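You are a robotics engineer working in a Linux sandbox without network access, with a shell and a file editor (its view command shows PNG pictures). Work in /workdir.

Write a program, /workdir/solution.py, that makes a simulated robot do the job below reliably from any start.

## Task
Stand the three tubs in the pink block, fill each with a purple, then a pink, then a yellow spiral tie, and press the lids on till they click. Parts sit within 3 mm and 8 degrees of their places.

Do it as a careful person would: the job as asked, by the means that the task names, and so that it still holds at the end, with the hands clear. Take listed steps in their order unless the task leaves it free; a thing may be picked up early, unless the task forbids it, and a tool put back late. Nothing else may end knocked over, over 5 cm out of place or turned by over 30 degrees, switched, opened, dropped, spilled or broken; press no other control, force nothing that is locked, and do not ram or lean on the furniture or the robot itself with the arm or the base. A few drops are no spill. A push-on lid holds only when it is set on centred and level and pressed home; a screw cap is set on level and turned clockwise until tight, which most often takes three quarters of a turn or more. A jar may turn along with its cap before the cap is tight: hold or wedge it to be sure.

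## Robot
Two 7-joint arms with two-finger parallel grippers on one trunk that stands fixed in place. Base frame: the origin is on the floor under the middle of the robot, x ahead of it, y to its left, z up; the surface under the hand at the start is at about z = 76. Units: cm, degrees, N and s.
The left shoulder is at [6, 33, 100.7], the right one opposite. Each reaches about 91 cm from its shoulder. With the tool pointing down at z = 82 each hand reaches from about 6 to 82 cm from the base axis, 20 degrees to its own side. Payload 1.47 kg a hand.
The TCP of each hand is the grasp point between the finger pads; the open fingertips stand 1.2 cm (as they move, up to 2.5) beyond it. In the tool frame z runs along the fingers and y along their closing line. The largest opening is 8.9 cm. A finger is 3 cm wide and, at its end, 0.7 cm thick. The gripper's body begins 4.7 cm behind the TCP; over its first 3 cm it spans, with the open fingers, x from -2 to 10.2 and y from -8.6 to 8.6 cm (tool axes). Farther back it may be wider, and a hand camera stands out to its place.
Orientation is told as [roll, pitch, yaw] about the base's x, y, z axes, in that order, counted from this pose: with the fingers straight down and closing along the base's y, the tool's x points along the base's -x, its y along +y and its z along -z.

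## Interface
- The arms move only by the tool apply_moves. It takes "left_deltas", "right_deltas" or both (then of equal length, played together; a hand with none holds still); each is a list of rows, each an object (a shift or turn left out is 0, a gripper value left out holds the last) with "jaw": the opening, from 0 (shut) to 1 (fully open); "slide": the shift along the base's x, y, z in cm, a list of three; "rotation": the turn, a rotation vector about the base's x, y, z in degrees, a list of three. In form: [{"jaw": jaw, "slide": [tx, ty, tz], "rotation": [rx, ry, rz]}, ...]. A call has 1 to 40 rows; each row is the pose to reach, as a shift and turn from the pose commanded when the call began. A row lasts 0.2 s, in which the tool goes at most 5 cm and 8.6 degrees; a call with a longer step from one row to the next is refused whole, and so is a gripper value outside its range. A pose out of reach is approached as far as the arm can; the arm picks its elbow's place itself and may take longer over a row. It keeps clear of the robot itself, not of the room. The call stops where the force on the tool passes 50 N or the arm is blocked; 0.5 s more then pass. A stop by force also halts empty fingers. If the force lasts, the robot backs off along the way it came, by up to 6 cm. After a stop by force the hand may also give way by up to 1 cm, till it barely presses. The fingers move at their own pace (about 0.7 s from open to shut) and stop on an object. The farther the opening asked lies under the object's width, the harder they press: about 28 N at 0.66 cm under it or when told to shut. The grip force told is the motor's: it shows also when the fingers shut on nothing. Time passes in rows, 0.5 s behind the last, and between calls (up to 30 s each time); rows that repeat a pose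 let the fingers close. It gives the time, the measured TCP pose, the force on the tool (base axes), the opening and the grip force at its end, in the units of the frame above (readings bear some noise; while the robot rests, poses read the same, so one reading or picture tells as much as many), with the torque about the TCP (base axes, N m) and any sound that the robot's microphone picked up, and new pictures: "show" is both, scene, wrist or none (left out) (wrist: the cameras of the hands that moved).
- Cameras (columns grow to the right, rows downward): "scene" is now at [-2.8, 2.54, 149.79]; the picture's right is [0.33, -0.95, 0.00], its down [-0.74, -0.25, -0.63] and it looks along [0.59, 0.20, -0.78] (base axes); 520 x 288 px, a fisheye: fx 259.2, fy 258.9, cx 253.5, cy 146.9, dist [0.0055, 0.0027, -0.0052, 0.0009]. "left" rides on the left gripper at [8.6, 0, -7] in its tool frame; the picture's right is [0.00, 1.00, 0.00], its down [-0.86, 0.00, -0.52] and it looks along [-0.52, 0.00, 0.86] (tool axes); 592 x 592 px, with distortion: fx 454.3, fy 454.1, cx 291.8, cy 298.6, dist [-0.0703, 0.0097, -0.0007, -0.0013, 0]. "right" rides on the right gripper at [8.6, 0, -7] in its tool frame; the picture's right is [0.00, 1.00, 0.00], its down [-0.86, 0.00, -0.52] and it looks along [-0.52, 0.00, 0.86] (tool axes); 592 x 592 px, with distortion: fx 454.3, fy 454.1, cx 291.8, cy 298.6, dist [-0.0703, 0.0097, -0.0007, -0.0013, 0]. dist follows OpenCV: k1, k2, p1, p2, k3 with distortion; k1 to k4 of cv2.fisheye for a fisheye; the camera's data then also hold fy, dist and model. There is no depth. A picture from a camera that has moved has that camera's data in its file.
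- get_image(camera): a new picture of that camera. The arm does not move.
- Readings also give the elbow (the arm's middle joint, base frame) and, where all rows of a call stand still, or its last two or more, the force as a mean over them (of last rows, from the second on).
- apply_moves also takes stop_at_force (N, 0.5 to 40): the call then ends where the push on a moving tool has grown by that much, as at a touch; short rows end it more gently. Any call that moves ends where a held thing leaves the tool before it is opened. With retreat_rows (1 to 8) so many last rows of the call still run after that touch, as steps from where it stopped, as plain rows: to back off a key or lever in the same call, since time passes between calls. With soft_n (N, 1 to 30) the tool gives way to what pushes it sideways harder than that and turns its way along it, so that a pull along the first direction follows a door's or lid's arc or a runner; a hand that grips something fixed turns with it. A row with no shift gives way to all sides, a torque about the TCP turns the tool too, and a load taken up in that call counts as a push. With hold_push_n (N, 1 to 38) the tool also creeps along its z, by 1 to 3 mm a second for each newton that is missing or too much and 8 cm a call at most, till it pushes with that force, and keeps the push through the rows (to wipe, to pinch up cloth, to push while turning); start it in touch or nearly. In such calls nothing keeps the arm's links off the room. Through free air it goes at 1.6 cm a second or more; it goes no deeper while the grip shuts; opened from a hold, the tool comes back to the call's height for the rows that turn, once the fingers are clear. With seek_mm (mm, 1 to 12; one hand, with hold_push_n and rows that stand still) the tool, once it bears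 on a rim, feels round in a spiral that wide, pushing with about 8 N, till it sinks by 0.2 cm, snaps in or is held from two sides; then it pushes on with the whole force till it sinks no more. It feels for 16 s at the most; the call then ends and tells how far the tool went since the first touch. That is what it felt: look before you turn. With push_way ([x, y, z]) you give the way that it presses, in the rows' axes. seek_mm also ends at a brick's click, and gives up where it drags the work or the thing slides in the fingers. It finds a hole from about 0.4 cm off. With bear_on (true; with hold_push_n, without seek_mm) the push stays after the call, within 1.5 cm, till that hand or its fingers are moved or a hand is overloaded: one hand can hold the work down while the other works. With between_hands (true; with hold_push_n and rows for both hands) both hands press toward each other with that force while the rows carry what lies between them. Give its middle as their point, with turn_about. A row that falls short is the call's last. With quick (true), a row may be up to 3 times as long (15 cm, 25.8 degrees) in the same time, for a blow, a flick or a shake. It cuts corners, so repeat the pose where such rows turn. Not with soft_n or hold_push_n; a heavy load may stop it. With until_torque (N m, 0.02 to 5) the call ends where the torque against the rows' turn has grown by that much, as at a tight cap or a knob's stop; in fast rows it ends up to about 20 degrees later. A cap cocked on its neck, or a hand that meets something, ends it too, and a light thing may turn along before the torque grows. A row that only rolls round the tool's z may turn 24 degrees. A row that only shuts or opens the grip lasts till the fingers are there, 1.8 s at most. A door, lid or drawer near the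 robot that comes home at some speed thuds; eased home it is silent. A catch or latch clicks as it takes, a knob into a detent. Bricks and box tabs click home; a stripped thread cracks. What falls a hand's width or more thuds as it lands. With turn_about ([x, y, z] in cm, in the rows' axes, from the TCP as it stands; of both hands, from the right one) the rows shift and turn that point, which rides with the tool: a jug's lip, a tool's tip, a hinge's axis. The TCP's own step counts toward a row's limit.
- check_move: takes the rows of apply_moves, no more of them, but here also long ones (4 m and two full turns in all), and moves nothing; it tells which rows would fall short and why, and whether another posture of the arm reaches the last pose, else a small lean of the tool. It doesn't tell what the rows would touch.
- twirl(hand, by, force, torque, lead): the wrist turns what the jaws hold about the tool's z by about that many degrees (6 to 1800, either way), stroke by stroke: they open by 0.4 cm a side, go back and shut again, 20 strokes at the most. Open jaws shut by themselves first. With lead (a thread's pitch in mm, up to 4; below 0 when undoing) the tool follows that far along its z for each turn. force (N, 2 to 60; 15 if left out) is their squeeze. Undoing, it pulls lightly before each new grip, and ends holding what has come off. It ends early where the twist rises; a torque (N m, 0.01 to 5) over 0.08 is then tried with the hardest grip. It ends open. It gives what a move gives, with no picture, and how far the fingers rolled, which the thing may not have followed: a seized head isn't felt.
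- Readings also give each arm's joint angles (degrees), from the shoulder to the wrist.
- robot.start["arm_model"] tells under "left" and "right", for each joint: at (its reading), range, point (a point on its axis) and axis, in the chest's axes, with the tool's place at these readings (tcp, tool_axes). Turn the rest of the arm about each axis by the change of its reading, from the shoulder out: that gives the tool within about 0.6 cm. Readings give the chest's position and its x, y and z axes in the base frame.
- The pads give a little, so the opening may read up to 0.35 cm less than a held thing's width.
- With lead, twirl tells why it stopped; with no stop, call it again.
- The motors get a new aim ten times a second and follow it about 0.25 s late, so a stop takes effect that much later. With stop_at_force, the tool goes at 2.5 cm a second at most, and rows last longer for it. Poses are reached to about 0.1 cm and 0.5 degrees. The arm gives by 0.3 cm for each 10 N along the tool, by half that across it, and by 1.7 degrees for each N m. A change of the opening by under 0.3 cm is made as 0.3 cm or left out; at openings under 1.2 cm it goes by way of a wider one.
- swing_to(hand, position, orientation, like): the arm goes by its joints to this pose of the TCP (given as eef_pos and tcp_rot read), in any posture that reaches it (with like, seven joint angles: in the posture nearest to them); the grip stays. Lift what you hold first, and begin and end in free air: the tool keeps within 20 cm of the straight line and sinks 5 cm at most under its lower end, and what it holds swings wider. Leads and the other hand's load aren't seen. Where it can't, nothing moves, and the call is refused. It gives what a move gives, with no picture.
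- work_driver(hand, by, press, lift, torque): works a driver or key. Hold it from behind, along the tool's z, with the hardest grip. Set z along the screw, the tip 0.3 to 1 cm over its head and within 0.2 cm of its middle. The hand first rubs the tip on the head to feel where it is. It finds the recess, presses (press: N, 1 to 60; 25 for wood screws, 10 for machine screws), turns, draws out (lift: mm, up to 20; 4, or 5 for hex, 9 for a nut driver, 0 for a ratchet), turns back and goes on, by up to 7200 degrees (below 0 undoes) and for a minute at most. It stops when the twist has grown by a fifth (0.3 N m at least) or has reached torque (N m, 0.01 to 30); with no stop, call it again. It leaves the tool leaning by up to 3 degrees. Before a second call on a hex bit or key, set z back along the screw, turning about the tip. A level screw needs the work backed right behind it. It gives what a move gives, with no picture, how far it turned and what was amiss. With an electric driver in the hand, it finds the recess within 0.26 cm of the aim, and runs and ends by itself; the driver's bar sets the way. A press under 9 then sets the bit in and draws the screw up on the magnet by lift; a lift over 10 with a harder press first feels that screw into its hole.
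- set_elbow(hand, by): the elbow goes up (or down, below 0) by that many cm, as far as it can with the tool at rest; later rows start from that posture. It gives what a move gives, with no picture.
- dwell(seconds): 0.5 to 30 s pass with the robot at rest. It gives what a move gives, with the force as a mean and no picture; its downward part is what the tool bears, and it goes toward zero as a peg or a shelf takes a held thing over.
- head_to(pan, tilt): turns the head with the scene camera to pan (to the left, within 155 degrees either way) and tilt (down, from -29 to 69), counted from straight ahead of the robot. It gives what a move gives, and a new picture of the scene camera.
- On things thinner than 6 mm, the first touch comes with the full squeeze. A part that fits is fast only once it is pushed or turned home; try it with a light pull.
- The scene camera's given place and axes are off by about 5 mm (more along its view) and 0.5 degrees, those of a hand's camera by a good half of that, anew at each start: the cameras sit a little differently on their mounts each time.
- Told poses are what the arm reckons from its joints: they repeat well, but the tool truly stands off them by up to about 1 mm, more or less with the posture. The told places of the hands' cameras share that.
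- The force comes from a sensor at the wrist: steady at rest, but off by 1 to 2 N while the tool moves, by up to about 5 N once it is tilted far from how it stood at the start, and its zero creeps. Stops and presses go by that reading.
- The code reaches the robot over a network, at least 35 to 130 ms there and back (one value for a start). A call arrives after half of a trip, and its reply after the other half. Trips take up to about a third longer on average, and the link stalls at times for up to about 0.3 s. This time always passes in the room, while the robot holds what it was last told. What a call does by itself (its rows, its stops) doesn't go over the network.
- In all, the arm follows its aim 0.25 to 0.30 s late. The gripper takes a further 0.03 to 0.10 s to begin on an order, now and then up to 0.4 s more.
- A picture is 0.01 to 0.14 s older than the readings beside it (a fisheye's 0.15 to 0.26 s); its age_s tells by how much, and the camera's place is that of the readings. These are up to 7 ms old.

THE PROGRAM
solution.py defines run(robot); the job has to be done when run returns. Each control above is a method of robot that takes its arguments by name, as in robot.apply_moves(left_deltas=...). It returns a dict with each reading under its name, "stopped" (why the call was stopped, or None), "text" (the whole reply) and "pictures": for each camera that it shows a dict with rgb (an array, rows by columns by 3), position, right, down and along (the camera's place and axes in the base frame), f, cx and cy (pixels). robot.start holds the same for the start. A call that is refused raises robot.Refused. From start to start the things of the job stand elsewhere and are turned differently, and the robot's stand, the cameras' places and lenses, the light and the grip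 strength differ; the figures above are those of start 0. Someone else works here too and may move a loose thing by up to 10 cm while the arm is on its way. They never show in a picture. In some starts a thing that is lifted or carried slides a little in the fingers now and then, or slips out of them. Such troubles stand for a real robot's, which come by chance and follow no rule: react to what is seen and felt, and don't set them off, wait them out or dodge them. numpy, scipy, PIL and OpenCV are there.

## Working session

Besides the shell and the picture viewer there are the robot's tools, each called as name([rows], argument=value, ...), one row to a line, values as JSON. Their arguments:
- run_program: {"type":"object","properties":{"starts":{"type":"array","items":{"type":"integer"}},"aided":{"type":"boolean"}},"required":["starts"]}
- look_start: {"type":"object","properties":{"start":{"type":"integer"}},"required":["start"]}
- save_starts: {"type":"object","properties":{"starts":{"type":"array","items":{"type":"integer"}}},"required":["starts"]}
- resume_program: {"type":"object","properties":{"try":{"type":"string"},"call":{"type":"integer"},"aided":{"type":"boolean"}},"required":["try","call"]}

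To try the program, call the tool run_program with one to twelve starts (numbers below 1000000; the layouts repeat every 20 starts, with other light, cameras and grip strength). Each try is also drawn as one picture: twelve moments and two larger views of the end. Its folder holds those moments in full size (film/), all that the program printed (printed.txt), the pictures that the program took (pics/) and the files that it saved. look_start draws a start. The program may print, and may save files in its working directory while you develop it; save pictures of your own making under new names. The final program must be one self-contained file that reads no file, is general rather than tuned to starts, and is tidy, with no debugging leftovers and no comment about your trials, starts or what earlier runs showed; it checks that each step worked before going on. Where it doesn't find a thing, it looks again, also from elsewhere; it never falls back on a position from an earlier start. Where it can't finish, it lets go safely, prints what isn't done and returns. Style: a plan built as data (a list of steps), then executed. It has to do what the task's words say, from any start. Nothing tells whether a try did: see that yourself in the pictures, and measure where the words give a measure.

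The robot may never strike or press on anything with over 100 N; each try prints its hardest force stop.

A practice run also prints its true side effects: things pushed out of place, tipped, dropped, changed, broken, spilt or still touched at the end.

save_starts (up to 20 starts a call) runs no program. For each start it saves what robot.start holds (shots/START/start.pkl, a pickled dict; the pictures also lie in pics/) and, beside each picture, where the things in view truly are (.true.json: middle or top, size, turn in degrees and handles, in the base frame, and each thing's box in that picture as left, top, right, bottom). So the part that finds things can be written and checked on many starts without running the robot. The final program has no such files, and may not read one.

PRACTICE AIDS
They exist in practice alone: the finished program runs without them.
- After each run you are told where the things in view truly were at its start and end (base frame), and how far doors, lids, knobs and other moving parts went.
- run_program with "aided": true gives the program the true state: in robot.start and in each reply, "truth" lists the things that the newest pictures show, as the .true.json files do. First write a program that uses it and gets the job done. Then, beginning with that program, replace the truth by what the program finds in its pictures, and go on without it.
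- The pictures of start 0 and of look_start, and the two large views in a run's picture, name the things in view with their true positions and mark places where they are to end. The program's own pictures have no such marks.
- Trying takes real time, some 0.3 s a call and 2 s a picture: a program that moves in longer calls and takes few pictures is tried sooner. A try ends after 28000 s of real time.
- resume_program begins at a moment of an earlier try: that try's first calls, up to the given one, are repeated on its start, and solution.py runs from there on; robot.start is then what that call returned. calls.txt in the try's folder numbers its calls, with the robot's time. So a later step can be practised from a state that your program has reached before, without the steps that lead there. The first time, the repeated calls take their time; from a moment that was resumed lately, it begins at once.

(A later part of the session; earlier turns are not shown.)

```bash
cd /workdir && cat build.sh && wc -l src/*.py && cat src/a_head.py && cat src/b_vision.py
```

```text
#!/bin/bash
cd /workdir; cat src/a_head.py src/b_vision.py src/c_world.py src/d_job.py > lib.py; cp lib.py solution.py
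[ "$1" = final ] || cat src/z_debug.py >> solution.py
python3 -c "import solution"
  170 src/a_head.py
  350 src/b_vision.py
  207 src/c_world.py
  279 src/d_job.py
   63 src/z_debug.py
 1069 total
"""Builds the spiral tie display: three tubs in the block, three ties in each, lids pressed on.

Lengths are in cm, angles in degrees and forces in N, in the base frame unless said otherwise.
"""
from dataclasses import dataclass, field

import cv2
import numpy as np
from scipy.ndimage import gaussian_filter, gaussian_filter1d, maximum_filter
from scipy.optimize import least_squares
from scipy.signal import fftconvolve
from scipy.spatial.transform import Rotation

# The parts.
TABLE = 76.0
BLOCK_LENGTH, BLOCK_WIDTH, BLOCK_TOP = 24.4, 8.4, TABLE + 2.0
SOCKET_PITCH, SOCKET_RADIUS, SOCKET_FLOOR = 7.8, 2.43, TABLE + 0.6
TUB_RADIUS, TUB_WALL, TUB_HEIGHT, TUB_FLOOR = 2.35, 0.2, 3.6, 0.4
RIM_TOP = SOCKET_FLOOR + TUB_HEIGHT
LID_RADIUS, LID_HEIGHT, LID_BEVEL, LID_TOP = 2.7, 1.25, 0.11, RIM_TOP + 0.42
TIE_RING, TIE_COIL, TIE_TURNS = 1.36, 0.46, 22
BASIN_FLOOR, BASIN_TOP = TABLE + 0.42, TABLE + 6.0
BASIN_FLOOR_RADIUS, BASIN_MOUTH_RADIUS, BASIN_RADIUS = 8.7, 10.4, 11.5
CARD_WIDTH, CARD_DEPTH, CARD_HEIGHT = 42.0, 19.3, 26.5
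COLOURS = ("purple", "pink", "yellow")
# For each colour: its hue, how far that may be off, and its least saturation.
HUES = {"purple": (266, 32, 0.22), "pink": (336, 34, 0.2), "yellow": (52, 28, 0.25), "blue": (197, 20, 0.3)}

# The hands, in the tool frame.
FULL_OPENING = 8.88
CAMERA_PLACE = np.array([8.58, 0.0, -7.04])
CAMERA_AXES = np.array([[0, 1, 0], [-0.8562, 0, -0.5166], [-0.5166, 0, 0.8562]]).T
# Straight edges of a finger's outline, from the middle of its pad's tip: (from, to, samples).
FINGER_EDGES = (
    ((-1.52, 0.015, -0.6), (-1.52, 0.015, -3.1), 12),
    ((1.05, 0.004, -0.193), (-1.05, 0.004, -0.193), 10),
    ((1.5, 0.56, -0.244), (1.5, 0.32, -0.244), 4),
    ((1.57, 0.688, -1.4), (1.57, 0.688, -0.5), 6),
    ((0.757, 1.387, -3.0), (0.757, 1.387, -1.3), 8),
)
# Boxes round a finger and its links, from the same point: (low corner, high corner).
FINGER_BOXES = (
    ((-1.6, 0.0, -4.2), (1.6, 0.7, 0.0)),
    ((-0.8, 0.7, -4.2), (0.8, 1.4, -0.8)),
    ((-1.6, 0.3, -5.4), (1.6, 1.9, -3.9)),
    ((-1.6, 1.0, -7.5), (1.6, 4.3, -4.9)),
)
# Boxes round the gripper's body, its camera and the wrist, from the TCP.
BODY_BOXES = (
    ((-2.0, -5.5, -8.0), (2.0, 5.5, -4.7)),
    ((2.0, -2.2, -10.0), (10.3, 2.2, -4.7)),
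    ((-6.0, -3.0, -13.0), (-2.0, 3.0, -7.5)),
    ((-4.5, -5.0, -30.0), (4.5, 5.0, -10.0)),
)
UP = np.array([0.0, 0.0, 1.0])
REACH = 69.0
# For each kind of part: the opening that fits round it, the opening asked to hold it,
# and how far above its underside the fingertips take it.
GRIPS = {"tub": (5.9, 4.22, 1.75), "lid": (6.5, 5.0, 0.25), "tie": (4.6, 3.22, 0.12)}

# Hand poses (x, y, z, roll, pitch, yaw) from which the table is surveyed, and where a hand waits.
LOOKOUTS = {
    "right": ((54, -14, 108, 0, 0, 0), (32, -14, 112, 0, 0, 0)),
    "left": ((38, 48, 112, 0, 0, 40), (55, 42, 108, 0, 0, 25), (48, 18, 111, 0, 0, 0), (30, 16, 110, 0, 0, 0)),
}
RESTS = {"right": (32, -50, 112, 0, 0, -55), "left": (32, 52, 112, 0, 0, 55)}


# ------------------------------------------------------------------------------------ geometry

def unit(vector):
    return vector / np.maximum(np.linalg.norm(vector, axis=-1, keepdims=True), 1e-9)


def at_height(point, z):
    return np.array([point[0], point[1], z], float)


def apart(a, b):
    """The distance of two points, seen from above."""
    return float(np.hypot(a[0] - b[0], a[1] - b[1]))


def bearing(vector):
    return float(np.degrees(np.arctan2(vector[1], vector[0])))


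def turn(axis, angle):
    return Rotation.from_rotvec(np.asarray(axis, float) * angle, degrees=True).as_matrix()


def spokes(count, axis=UP):
    """Unit vectors spread evenly round an axis."""
    first = unit(np.cross([0.0, 1.0, 0.0] if abs(axis[1]) < 0.9 else UP, axis))
    angles = np.linspace(0, 2 * np.pi, count, endpoint=False)[:, None]
    return np.cos(angles) * first + np.sin(angles) * np.cross(axis, first)


def tip_reach(opening):
    """How far the fingertips stand beyond the TCP; their links swing them out as they shut."""
    return float(np.sqrt(5.5 ** 2 - (opening / 2 - 0.9) ** 2) - 3.0)


def on_fingers(points, opening):
    """Points given from a pad's tip, as they lie on the two fingers in the tool frame."""
    points = np.asarray(points, float) + [0, opening / 2, tip_reach(opening)]
    return [points * [1, side, 1] for side in (-1, 1)]


def box_points(low, high, spacing):
    ticks = [np.linspace(a, b, int(np.ceil((b - a) / spacing)) + 1) for a, b in zip(low, high)]
    return np.stack(np.meshgrid(*ticks), -1).reshape(-1, 3)


@dataclass(eq=False)
class Part:
    """A tub, a lid or a tie (named by its colour), with its middle and its upward axis."""
    name: str
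    centre: np.ndarray
    score: float = 1.0
    axis: np.ndarray = field(default_factory=UP.copy)

    @property
    def kind(self):
        return self.name if self.name in ("tub", "lid") else "tie"

    @property
    def radius(self):
        return {"tub": TUB_RADIUS, "lid": LID_RADIUS, "tie": TIE_RING + TIE_COIL}[self.kind]

    @property
    def height(self):
        return {"tub": TUB_HEIGHT, "lid": LID_HEIGHT, "tie": 2 * TIE_COIL}[self.kind]

    @property
    def tilt(self):
        return float(np.degrees(np.arccos(np.clip(self.axis[2], -1, 1))))

    def hull(self):
        """Points round the part's top and bottom."""
        ring = self.centre + self.radius * spokes(16, self.axis)
        return np.concatenate([ring + end * self.height / 2 * self.axis for end in (-1, 1)])


@dataclass
class Block:
    """The middle of the block's top and the bearing of its short side."""
    top: np.ndarray
    yaw: float

    def socket(self, index):
        return self.top + turn(UP, self.yaw)[:, 1] * SOCKET_PITCH * (1 - index)

    def outline(self):
        """Points on the edges of the top face, and the way off that face at each."""
        points, outward = [], []
        for side in (-1, 1):
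            for t in np.linspace(-0.47, 0.47, 40):
                points.append([side * BLOCK_WIDTH / 2, t * BLOCK_LENGTH, 0])
                outward.append([side, 0, 0])
            for t in np.linspace(-0.42, 0.42, 16):
                points.append([t * BLOCK_WIDTH, side * BLOCK_LENGTH / 2, 0])
                outward.append([0, side, 0])
        for row in (-1, 0, 1):
            points.extend(spokes(30) * SOCKET_RADIUS + [0, row * SOCKET_PITCH, 0])
            outward.extend(-spokes(30))
        axes = turn(UP, self.yaw)
        return np.array(points) @ axes.T + self.top, np.array(outward) @ axes.T


# -------------------------------------------------------------------------------------- vision

class View:
    """A picture of a hand's camera. mount corrects the camera's told place and axes."""

    def __init__(self, picture, opening, mount, balance):
        self.picture, self.opening, self.masks = picture, opening, {}
        self.told_axes = np.column_stack([picture[k] for k in ("right", "down", "along")])
        self.tool = self.told_axes @ CAMERA_AXES.T
        self.tcp = picture["position"] - self.tool @ CAMERA_PLACE
        self.remount(mount)
        self.rgb = picture["rgb"].astype(np.float32) * np.float32(balance)
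        self.grey = self.rgb.mean(2)
        self.tone = np.log(cv2.GaussianBlur(self.rgb, (0, 0), 0.8) + 20)
        self.grain = float(np.median(np.linalg.norm(self.tone[2:] - self.tone[:-2], axis=2))) + 0.01
        self.clear = np.ones(self.grey.shape, np.float32)
        for low, high in FINGER_BOXES:
            for corners in on_fingers(box_points(low, high, 0.5), opening):
                hull = cv2.convexHull(self.project(self.from_tool(corners)).astype(np.int32))
                cv2.fillConvexPoly(self.clear, hull, 0)

    def remount(self, mount):
        self.eye = self.picture["position"] + self.told_axes @ mount[:3]
        self.axes = self.told_axes @ turn(mount[3:], 1)
        return self

    def from_tool(self, points):
        return points @ self.tool.T + self.tcp

    def project(self, points):
        local = (points - self.eye) @ self.axes
        depth = np.maximum(local[..., 2], 1e-3)
        x, y = np.clip(local[..., 0] / depth, -2, 2), np.clip(local[..., 1] / depth, -2, 2)
        k1, k2, p1, p2, k3 = self.picture["dist"]
        r2 = x * x + y * y
        scale = 1 + r2 * (k1 + r2 * (k2 + r2 * k3))
        u = x * scale + 2 * p1 * x * y + p2 * (r2 + 2 * x * x)
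        v = y * scale + 2 * p2 * x * y + p1 * (r2 + 2 * y * y)
        return np.stack([self.picture["f"] * u + self.picture["cx"],
                         self.picture["fy"] * v + self.picture["cy"]], -1)

    def seen(self, points):
        """Which points lie in the picture and not behind a finger."""
        return sample(self.clear, self.project(points)) > 0.99

    def normals(self, points, tangents, outward):
        """The pixels of edge points, and the unit vectors across the edge on its outward side."""
        pixels = self.project(points)
        across = unit(self.project(points + 0.01 * tangents) - pixels)[..., ::-1] * [1, -1]
        side = np.sum((self.project(points + 0.01 * outward) - pixels) * across, -1, keepdims=True)
        return pixels, np.where(side < 0, -across, across)

    def colour(self, name):
        """An image that is 1 where the picture has that colour."""
        if name not in self.masks:
            unclipped = np.where(self.picture["rgb"] > 251, np.float32(272), self.rgb)
            soft = cv2.GaussianBlur(unclipped, (0, 0), 1.5 if name in ("block", "card") else 0.6)
            red, green, blue = cv2.split(soft)
            hue, saturation, value = cv2.split(cv2.cvtColor(soft, cv2.COLOR_RGB2HSV))
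            if name == "black":
                mask = value < 0.45 * np.median(value)
            elif name == "block":
                mask = ((red + blue) / 2 - green > 0.06 * value + 2) & (red > green + 8)
            elif name == "card":
                mask = (green - blue > 0.035 * value) | (self.picture["rgb"][..., 1] > 242)
            else:
                middle, spread, least = HUES[name]
                mask = (np.abs((hue - middle + 180) % 360 - 180) < spread) & (saturation > least) & (value > 25)
            self.masks[name] = mask * self.clear
        return self.masks[name]


def sample(image, pixels):
    """The image's values at pixels of any array shape; zero outside of it."""
    flat = pixels.reshape(-1, 2).astype(np.float32)
    rows = np.pad(flat, ((0, -len(flat) % 512), (0, 0))).reshape(-1, 512, 2)
    values = cv2.remap(image, rows, None, cv2.INTER_LINEAR)
    return values.reshape(-1, *image.shape[2:])[:len(flat)].reshape(pixels.shape[:-1] + image.shape[2:])


def find_steps(image, pixels, across, reach):
    """Where the image falls most steeply along each normal within reach, and how steeply."""
    offsets = np.arange(-reach - 2, reach + 2.01, 0.5)
    profiles = sample(image, pixels[:, None] + offsets[:, None] * across[:, None])
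    fall = -2 * gaussian_filter1d(profiles, 1.6, axis=1, order=1)
    rows, best = np.arange(len(pixels)), fall[:, 4:-4].argmax(1) + 4
    before, peak, after = fall[rows, best - 1], fall[rows, best], fall[rows, best + 1]
    shift = offsets[best] + 0.25 * (before - after) / np.minimum(before - 2 * peak + after, -1e-6)
    inside = (pixels.min(1) > reach + 3) & (pixels.max(1) < min(image.shape) - reach - 4)
    return pixels + shift[:, None] * across, peak * (inside & (peak >= before) & (peak >= after))


def calibrate(views):
    """Finds how a camera really sits on its hand from the outline of the open fingers."""
    edges = [np.linspace(a, b, count) for a, b, count in FINGER_EDGES]
    along = np.concatenate([np.gradient(edge, axis=0) for edge in edges])
    view = views[0].remount(np.zeros(6))
    points = view.from_tool(np.concatenate(on_fingers(np.concatenate(edges), view.opening)))
    tangents = np.concatenate([-along * [1, -1, 1], along]) @ view.tool.T
    inward = np.cross(tangents, points - view.eye)
    image = np.mean([each.grey for each in views], 0)

    across = view.normals(points, tangents, inward)[1]
    shifts = box_points((-1, -1, -1), (1, 1, 1), 0.08) * [1, 1, 1.8]
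    pixels = view.project(points - (shifts @ view.told_axes.T)[:, None])
    soft = gaussian_filter(np.log(image + 10), 1.5)
    contrast = sample(soft, pixels - 4 * across) - sample(soft, pixels + 4 * across)
    mount = np.r_[shifts[np.clip(contrast, -0.7, 0.7).mean(1).argmax()], 0, 0, 0]
    likely_error = np.array([0.2, 0.2, 0.45, 0.25, 0.25, 0.25])
    for reach in (7, 4, 2):
        pixels, across = view.remount(mount).normals(points, tangents, inward)
        found, strength = find_steps(image, pixels, across, reach)

        def misfit(guess):
            gaps = np.sum((view.remount(guess).project(points) - found) * across, 1)
            return np.r_[gaps[strength > 4], 0.4 * guess / likely_error]

        mount = least_squares(misfit, mount, loss="soft_l1", f_scale=reach / 3).x
    return mount


def white_balance(views):
    """The gains that turn the table, which fills most of these views, grey."""
    pixels = np.concatenate([view.rgb[view.clear > 0][::7] for view in views])
    dull = pixels[(np.ptp(pixels, axis=1) < 0.3 * pixels.max(1)) & (pixels.max(1) < 245)]
    tint = np.median(dull / dull.mean(1, keepdims=True), 0)
    return 1 / tint


class Chart:
    """A level grid over the table, on which pictures are laid out as if seen from above."""

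    def __init__(self, low, high, cell=0.1):
        self.low, self.cell = np.array(low[:2], float), cell
        ticks = [np.arange(low[k], high[k], cell) for k in (0, 1)]
        self.xy = np.stack(np.meshgrid(*ticks, indexing="ij"), -1)

    def pixels(self, view, z):
        return view.project(np.dstack([self.xy, np.full(self.xy.shape[:2], z)]))

    def ring_mean(self, image, inner, outer, harmonic=0):
        """For each cell, the mean of the image over a ring round it, or a harmonic along the ring."""
        half = int(outer / self.cell) + 2
        x, y = np.mgrid[-half:half + 1, -half:half + 1] * self.cell
        radius = np.hypot(x, y)
        kernel = np.clip(np.minimum(radius - inner, outer - radius) / self.cell + 0.5, 0, 1)
        kernel = kernel / kernel.sum() * (np.exp(-1j * harmonic * np.arctan2(y, x)) if harmonic else 1)
        return fftconvolve(image, kernel, "same")

    def circle_votes(self, view, z, inner, outer):
        """For each cell, how much of a ring at height z is covered by edges that run round it."""
        pixels = self.pixels(view, z)
        valid = cv2.erode(sample(view.clear, pixels), np.ones((9, 9))) > 0.99
        if not valid.any():
            return np.zeros(valid.shape)
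        image = np.log(sample(gaussian_filter(view.grey, 0.6), pixels) + 20)
        slope = gaussian_filter(image, 0.8, (1, 0)) + 1j * gaussian_filter(image, 0.8, (0, 1))
        grain = 2.5 * np.median(np.abs(slope[valid])) + 1e-3
        steepest = maximum_filter(np.abs(slope), 3)
        return self.ring_mean(valid * slope ** 2 / (steepest ** 2 + grain ** 2), inner, outer, 2).real

    def peaks(self, score, least, spacing):
        """The places and scores of the score's local maxima, best first."""
        top = (score == maximum_filter(score, int(2 * spacing / self.cell) | 1)) & (score > least)
        return sorted(zip(self.xy[top], score[top]), key=lambda peak: -peak[1])


def round_edges(view, part, with_foot):
    """Points on the edges that a tub or lid shows to this view, their tangents and their spokes."""
    rays = spokes(90, part.axis)
    facing = rays @ unit(np.cross(part.axis, np.cross(view.eye - part.centre, part.axis)))
    top = part.height / 2
    if part.kind == "lid":
        rings = [(LID_RADIUS, top - LID_BEVEL, facing < 0.2), (LID_RADIUS, -top, facing > 0.4)]
    else:
        rings = [(TUB_RADIUS, top, facing < 2), (TUB_RADIUS - TUB_WALL, top, facing < 2)]
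        rings += [(TUB_RADIUS, -top, facing > 0.3)] * with_foot
    points = np.concatenate([part.centre + z * part.axis + radius * rays[arc] for radius, z, arc in rings])
    outward = np.concatenate([rays[arc] for _, _, arc in rings])
    return points, np.cross(part.axis, outward), outward


def edge_agreement(view, part, shifts, with_foot):
    """For each shift of a tub or lid, the share of its edges that the picture shows."""
    points, tangents, outward = round_edges(view, part, with_foot)
    shown = view.seen(points)
    if shown.mean() < 0.4:
        return np.zeros(len(shifts))
    across = view.normals(points[shown], tangents[shown], outward[shown])[1]
    pixels = view.project(points[shown] + shifts[:, None])

    def step(offset, way):
        return np.linalg.norm(sample(view.tone, pixels + offset + way)
                              - sample(view.tone, pixels + offset - way), axis=-1)

    sharp = step(0, across)
    beside = np.maximum(step(1.5 * across, across), step(-1.5 * across, across))
    along = step(0, across[:, ::-1] * [1, -1])
    return np.mean((sharp - along) / (np.maximum(np.maximum(sharp, beside), along) + view.grain), 1)


def tie_agreement(view, part, shifts):
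    """For each shift of a tie, how well its colour ends at the outer and inner outline of the ring."""
    rays = spokes(132, part.axis)
    core = part.centre + TIE_RING * rays
    sideways = unit(np.cross(np.cross(part.axis, rays), core - view.eye))
    mask = gaussian_filter(view.colour(part.name), 1.0)
    score = 0
    for side in (-sideways, sideways):
        for depth in (0.04, 0.12):
            for sign in (1, -1):
                points = core + (TIE_COIL - sign * depth) * side
                score += sign * sample(mask, view.project(points + shifts[:, None])).mean(1)
    return score / 4


def best_shift(view, part, shifts, with_foot=True):
    if part.kind == "tie":
        score = tie_agreement(view, part, shifts)
    else:
        score = edge_agreement(view, part, shifts, with_foot)
    return Part(part.name, part.centre + shifts[score.argmax()], float(score.max()), part.axis)


def locate(view, part, span=0.5, with_foot=True):
    """The part, shifted level by up to span to where it agrees best with the view."""
    for step in (span / 8, span / 32):
        part = best_shift(view, part, box_points((-span, -span, 0), (span, span, 0), step), with_foot)
        span = step * 1.5
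    return part


def locate_held(view, part):
    """A held part's pose, allowing for a slide between the pads and a swing about their closing line."""
    closing, sight = view.tool[:, 1], unit(part.centre - view.eye)
    ways = np.array([np.cross(closing, sight), closing, 3 * sight])
    for spans, step, swings in (((1.2, 0, 0.32), 0.04, np.arange(-32, 33, 4)),
                                ((0.1, 0.08, 0.1), 0.02, np.arange(-4, 5, 2)),
                                ((0.03, 0.01, 0.03), 0.01, np.arange(-1.5, 1.6, 0.5))):
        shifts = box_points(-np.array(spans), spans, step) @ ways
        tries = [best_shift(view, Part(part.name, part.centre, axis=turn(closing, swing) @ part.axis), shifts)
                 for swing in swings]
        part = max(tries, key=lambda each: each.score)
    return part


def spot_tubs(view, chart):
    band = TUB_RADIUS - TUB_WALL - 0.1, TUB_RADIUS + 0.1
    rim, foot = chart.circle_votes(view, TABLE + TUB_HEIGHT, *band), chart.circle_votes(view, TABLE + 0.2, *band)
    score = np.sqrt(np.clip(rim, 0, 1) * np.clip(foot, 0, 1))
    painted = sample(view.colour("block") + view.colour("blue"), chart.pixels(view, TABLE))
    score *= chart.ring_mean(painted, -1, TUB_RADIUS + 1) < 0.6
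    return [locate(view, Part("tub", at_height(xy, TABLE + TUB_HEIGHT / 2)), 0.4)
            for xy, _ in chart.peaks(score, 0.1, 2.0)[:8]]


def spot_lids(view, chart):
    white = sample(view.tone.min(2), chart.pixels(view, TABLE + LID_HEIGHT))
    score = chart.circle_votes(view, TABLE + LID_HEIGHT, LID_RADIUS - 0.2, LID_RADIUS + 0.05)
    around = chart.ring_mean(white, 2.9, 3.3) + 0.15
    score *= (chart.ring_mean(white, 2.2, 2.5) > around) & (chart.ring_mean(white, -1, 2.2) > around)
    return [locate(view, Part("lid", at_height(xy, TABLE + LID_HEIGHT / 2)), 0.4)
            for xy, _ in chart.peaks(score, 0.4, 2.5)[:5]]


def spot_ties(view, chart, name, floor=BASIN_FLOOR):
    z = floor + TIE_COIL
    mask = cv2.morphologyEx(sample(view.colour(name), chart.pixels(view, z)), cv2.MORPH_CLOSE,
                            cv2.getStructuringElement(cv2.MORPH_ELLIPSE, (int(0.5 / chart.cell) | 1,) * 2))
    score = (chart.ring_mean(mask, TIE_RING - TIE_COIL, TIE_RING + TIE_COIL)
             - 0.7 * chart.ring_mean(mask, -1, 0.75) - chart.ring_mean(mask, 1.9, 2.5))
    return [locate(view, Part(name, at_height(xy, z)), 0.4) for xy, _ in chart.peaks(score, 0.25, 1.5)[:5]]


def spot_basins(view, chart):
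    pixels = chart.pixels(view, BASIN_TOP)
    blue, valid = sample(view.colour("blue"), pixels), sample(view.clear, pixels)
    score = np.minimum(chart.ring_mean(blue, BASIN_RADIUS - 0.6, BASIN_RADIUS),
                       chart.ring_mean(valid - blue, BASIN_RADIUS, BASIN_RADIUS + 0.6))
    score -= chart.ring_mean(valid - blue, BASIN_RADIUS - 0.6, BASIN_RADIUS)
    return chart.peaks(score, 0.25, 10)


def fit_block(view, block, reaches=(10, 5, 2)):
    """Refines the block's pose on its edges; None if they are not there."""
    def posed(values):
        return Block(values[:3], values[3])

    values = np.r_[at_height(block.top, BLOCK_TOP), block.yaw]
    red = np.ascontiguousarray(view.rgb[..., 0])
    for reach in reaches:
        points, outward = posed(values).outline()
        pixels, across = view.normals(points, np.cross(outward, UP), outward)
        found, strength = find_steps(red, pixels, across, reach)
        visible = view.seen(points) & view.seen(points + 0.3 * outward)
        used = visible & (strength > 4)
        if used.sum() < 30:
            return None

        def misfit(guess):
            gaps = np.sum((view.project(posed(guess).outline()[0]) - found) * across, 1)
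            return np.r_[gaps[used], (guess[2] - BLOCK_TOP) / 0.1]

        fit = least_squares(misfit, values, loss="cauchy", f_scale=reach / 3)
        values = fit.x
    good = np.sum(np.abs(fit.fun) < 1.0) > 0.4 * visible.sum() and abs(values[2] - BLOCK_TOP) < 0.6
    return posed(values) if good else None


def blobs(mask, chart, least_area):
    """The outlines of a chart's patches, in cm, largest first."""
    mask = cv2.morphologyEx(np.uint8(mask > 0.5), cv2.MORPH_OPEN, np.ones((3, 3)))
    outlines = cv2.findContours(mask, cv2.RETR_EXTERNAL, cv2.CHAIN_APPROX_NONE)[0]
    outlines = [np.float32(each[:, 0, ::-1] * chart.cell + chart.low) for each in outlines]
    return sorted((each for each in map(cv2.convexHull, outlines) if cv2.contourArea(each) > least_area),
                  key=cv2.contourArea, reverse=True)


def spot_block(view, chart):
    pink = sample(view.colour("block"), chart.pixels(view, BLOCK_TOP - 0.8))
    for outline in blobs(pink, chart, 0.5 * BLOCK_LENGTH * BLOCK_WIDTH)[:3]:
        middle, (first, second), angle = cv2.minAreaRect(outline)
        yaw = (angle + (90 if first > second else 0) + 90) % 180 - 90
        block = fit_block(view, Block(at_height(middle, BLOCK_TOP), yaw), (14, 10, 5, 2))
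        if block:
            return block
    return None


def spot_card(views):
    """The middle of the standing leaflet's front foot and the bearing from its front to its back."""
    half, slope = CARD_WIDTH / 2, np.array([CARD_DEPTH / 2, 0, CARD_HEIGHT])
    edges = [([0, y, 0], unit(slope)) for y in np.linspace(1 - half, half - 1, 14)]
    edges += [([0, side * half, 0] + t * slope, [0, -side, 0]) for side in (-1, 1) for t in (0.06, 0.15, 0.3, 0.5)]
    points, inward = np.array(edges).transpose(1, 0, 2)
    points[:, 2] += TABLE
    best, span = np.array([64.0, 16.0, 0.0]), np.array([24.0, 32.0, 32.0])
    for step in (2.0, 0.8, 0.3):
        poses = best + box_points(-span / [1, 1, 2], span / [1, 1, 2], step) * [1, 1, 2]
        axes = Rotation.from_rotvec(poses * UP, degrees=True).as_matrix().transpose(0, 2, 1)
        score = np.zeros(len(poses))
        for view in views:
            on, off = (view.project((points + way * step * inward) @ axes + poses[:, None] * [1, 1, 0])
                       for way in (1, -1))
            shown = sample(view.clear, on) * sample(view.clear, off)
            score += np.mean(shown * (sample(view.colour("card"), on) - sample(view.colour("card"), off)), 1)
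        best, span = poses[score.argmax()], step * np.array([2, 2, 4])
    return (at_height(best, TABLE), best[2]) if score.max() > 0.3 else None
```

```bash
cd /workdir && cat src/c_world.py
```

```text
# ------------------------------------------------------------------------- what is on the table

class Scene:
    """What the cameras have shown of the table so far."""

    def __init__(self):
        self.block, self.card, self.basins, self.loose, self.fitted = None, None, [], [], []

    def note_basins(self, view):
        chart = Chart(view.tcp - 36, view.tcp + 36, 0.2)
        for centre, score in spot_basins(view, chart):
            known = [each for each in self.basins if apart(each[0], centre) < 1.5 * BASIN_RADIUS]
            if not known or score > known[0][1] - 0.1 or apart(known[0][0], centre) > 1:
                self.basins = [each for each in self.basins if apart(each[0], centre) >= 1.5 * BASIN_RADIUS]
                self.basins.append((centre, score))

    def note_block(self, view):
        """Finds the block anew, first where it was; None if this view does not show it."""
        block = self.block and fit_block(view, self.block)
        block = block or spot_block(view, Chart(view.tcp - 45, view.tcp + 45, 0.25))
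        self.block = block or self.block
        return block

    def note_parts(self, view):
        """Replaces what was known of the loose parts by what this view shows, and returns that."""
        height = view.eye[2] - TABLE
        middle = view.eye + view.axes[:, 2] * height * 0.95
        chart = Chart(middle - 0.8 * height, middle + 0.8 * height, min(0.1, height / 300))
        found = [lid for lid in spot_lids(view, chart) if lid.score > 0.6]
        for name in COLOURS + ("black",):
            ties = [self.grounded(view, tie) for tie in spot_ties(view, chart, name)]
            found += [tie for tie in ties if tie.score > 0.12 and self.block_gap(tie.centre) > 1]
        for tub in sorted(spot_tubs(view, chart), key=lambda each: -each.score):
            free = all(apart(tub.centre, other.centre) > TUB_RADIUS + other.radius - 0.3 for other in found)
            if tub.score > 0.33 and free and self.block_gap(tub.centre) > TUB_RADIUS - 0.4:
                found.append(tub)
        found = [part for part in found if not self.behind_card(view, part.centre)]

        def outdated(old):
            if any(apart(old.centre, new.centre) < 2.5 for new in found):
                return True
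            return apart(old.centre, view.eye) < 0.8 * height and view.seen(old.hull()).all()

        self.loose = [old for old in self.loose if not outdated(old)] + found
        return found

    def grounded(self, view, tie):
        """A tie, moved along the line of sight onto the basin's floor or the table."""
        in_basin = any(apart(centre, tie.centre) < BASIN_MOUTH_RADIUS for centre, _ in self.basins)
        z = (BASIN_FLOOR if in_basin else TABLE) + TIE_COIL
        sight = tie.centre - view.eye
        return locate(view, Part(tie.name, view.eye + sight * (z - view.eye[2]) / sight[2]), 0.3)

    def behind_card(self, view, point):
        return self.card_gap(np.linspace(view.eye, point, 40)).min() < 0

    def seat(self, name, socket):
        """A part as it is to sit in that socket."""
        if name == "tub":
            z = SOCKET_FLOOR + TUB_HEIGHT / 2
        elif name == "lid":
            z = LID_TOP - LID_HEIGHT / 2
        else:
            z = SOCKET_FLOOR + TUB_FLOOR + TIE_COIL * (2 * COLOURS.index(name) + 1)
        return Part(name, self.block.socket(socket) + (z - BLOCK_TOP) * UP)

    def block_gap(self, points):
        local = (points - self.block.top) @ turn(UP, self.block.yaw)
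        beyond = np.stack([np.abs(local[..., 0]) - BLOCK_WIDTH / 2,
                           np.abs(local[..., 1]) - BLOCK_LENGTH / 2, local[..., 2]])
        return beyond.max(0)

    def card_gap(self, points):
        if self.card is None:
            return np.full(len(points), np.inf)
        x, y, z = ((points - self.card[0]) @ turn(UP, self.card[1])).T
        normal = unit(np.array([CARD_HEIGHT, CARD_DEPTH / 2]))
        off_face = (np.abs(x - CARD_DEPTH / 2) - CARD_DEPTH / 2) * normal[0] + z * normal[1]
        return np.maximum.reduce([off_face, np.abs(y) - CARD_WIDTH / 2, z - CARD_HEIGHT])

    def clearance(self, points, apart_from=None):
        """The least distance of these points from anything that stands on the table."""
        gaps = [self.block_gap(points) + 1.0 * (points[:, 2] > BLOCK_TOP + 0.3), self.card_gap(points) - 0.5]
        z = points[:, 2]
        for centre, _ in self.basins:
            radius = np.hypot(*(points[:, :2] - centre).T)
            inner = np.interp(z, [BASIN_FLOOR, BASIN_FLOOR + 1, BASIN_TOP],
                              [BASIN_FLOOR_RADIUS, BASIN_FLOOR_RADIUS + 0.6, BASIN_MOUTH_RADIUS])
            gaps.append(np.maximum.reduce([inner - radius, radius - BASIN_RADIUS - 0.3, z - BASIN_TOP]))
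        for part in self.loose + [self.seat(*each) for each in self.fitted]:
            if apart_from is None or apart(part.centre, apart_from) > 1:
                radius = np.hypot(*(points - part.centre)[:, :2].T)
                gaps.append(np.maximum(radius - part.radius, z - part.hull()[:, 2].max()))
        return float(min(gap.min() for gap in gaps))


# ------------------------------------------------------------------------------------- the arms

class Trouble(Exception):
    """A step did not go as meant; it may be tried again."""


def tool_axes(pose):
    return Rotation.from_euler("xyz", pose[3:], degrees=True).as_matrix() * [-1, 1, -1]


def lifted(pose, by):
    return pose + [0, 0, by, 0, 0, 0]


def raised_to(pose, z):
    return lifted(pose, max(0.0, z - pose[2]))


def hand_points(opening):
    """Points that fill the hand, in the tool frame."""
    fingers = np.concatenate([box_points(low, high, 1.1) for low, high in FINGER_BOXES])
    return np.concatenate(on_fingers(fingers, opening) + [box_points(*box, 3.0) for box in BODY_BOXES])


class Arm:
    """One arm with its camera. Poses are (x, y, z, roll, pitch, yaw); the yaw is not wrapped."""

    def __init__(self, robot, side):
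        self.robot, self.side, self.reply = robot, side, robot.start
        self.shoulder = np.add(robot.start["arm_model"][side]["point"][0], robot.start["chest position"])
        self.mount, self.balance = np.zeros(6), np.ones(3)
        self.aim = np.r_[self.reading("eef_pos"), self.reading("tcp_rot")].astype(float)
        self.load = None
        self.sounds = ""

    def reading(self, name):
        return self.reply[f"{self.side}_{name}"]

    def pose(self):
        pose = np.r_[self.reading("eef_pos"), self.reading("tcp_rot")].astype(float)
        pose[5] = self.aim[5] + (pose[5] - self.aim[5] + 180) % 360 - 180
        return pose

    def yaws(self, point):
        """The yaws that the wrist allows over a point: the camera cannot face the shoulder."""
        return bearing(point - self.shoulder) + np.arange(14, 216, 4) * (1 if self.side == "left" else -1)

    def row(self, pose):
        rotation = Rotation.from_matrix(tool_axes(pose) @ tool_axes(self.aim).T)
        return {"slide": (pose - self.aim)[:3].tolist(), "rotation": rotation.as_rotvec(degrees=True).tolist()}

    def steps(self, path, pace, swing=8.0):
        """The poses along a path from the present aim, at most pace and swing apart."""
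        poses = [self.aim]
        for goal in path:
            change = goal - poses[-1]
            count = int(np.ceil(max(np.linalg.norm(change[:3]) / pace, np.abs(change[3:]).sum() / swing)))
            poses.extend(np.linspace(poses[-1], goal, count + 1)[1:])
        return poses[1:] or poses

    def can_follow(self, path):
        rows = [self.row(pose) for pose in self.steps(path, 25, 60)]
        return "fall short" not in self.robot.check_move(**{f"{self.side}_deltas": rows})["text"]

    def move(self, path, pace=4.0, opening=None, pause=0, touch=None):
        """Follows a path. With touch, it ends at that force, and the result tells whether it did."""
        poses = self.steps(path, pace)
        poses += poses[-1:] * pause
        jaw = {} if opening is None else {"jaw": min(1.0, opening / FULL_OPENING)}
        options = {"stop_at_force": touch} if touch else {}
        for first in range(0, len(poses), 40):
            part = poses[first:first + 40]
            options[f"{self.side}_deltas"] = [dict(self.row(pose), **jaw) for pose in part]
            self.reply = self.robot.apply_moves(**options)
            self.sounds += str(self.reply.get("heard", ""))
            stopped = self.reply["stopped"]
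            self.aim = part[len(part) // 2] if stopped else part[-1]
            error = np.abs(self.pose() - self.aim)
            astray = error[:3].max() > 0.6 or error[3:].max() > 3
            if stopped or (astray and not touch):
                self.aim = self.pose()
            if self.load and self.reading("opening") < GRIPS[self.load.kind][1] + 0.15:
                raise Trouble(f"the {self.load.kind} left the fingers")
            if stopped and touch:
                return True
            if stopped or (astray and not touch):
                raise Trouble(stopped or f"the {self.side} hand fell short")
        return False

    def set_fingers(self, opening):
        self.move([], opening=opening, pause=1)

    def picture(self):
        return self.robot.get_image(camera=self.side)["pictures"][self.side], self.reading("opening")

    def look(self):
        return View(*self.picture(), self.mount, self.balance)

    def take(self, view, part):
        """Notes how a part sits in the hand."""
        self.load = Part(part.name, (part.centre - view.tcp) @ view.tool, part.score, part.axis @ view.tool)

    def held(self, view):
        return Part(self.load.name, view.from_tool(self.load.centre), self.load.score, view.tool @ self.load.axis)

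    def release(self):
        opening = max(GRIPS[self.load.kind][0] - 0.2, self.reading("opening") + 0.6)
        self.load = None
        self.set_fingers(opening)
```

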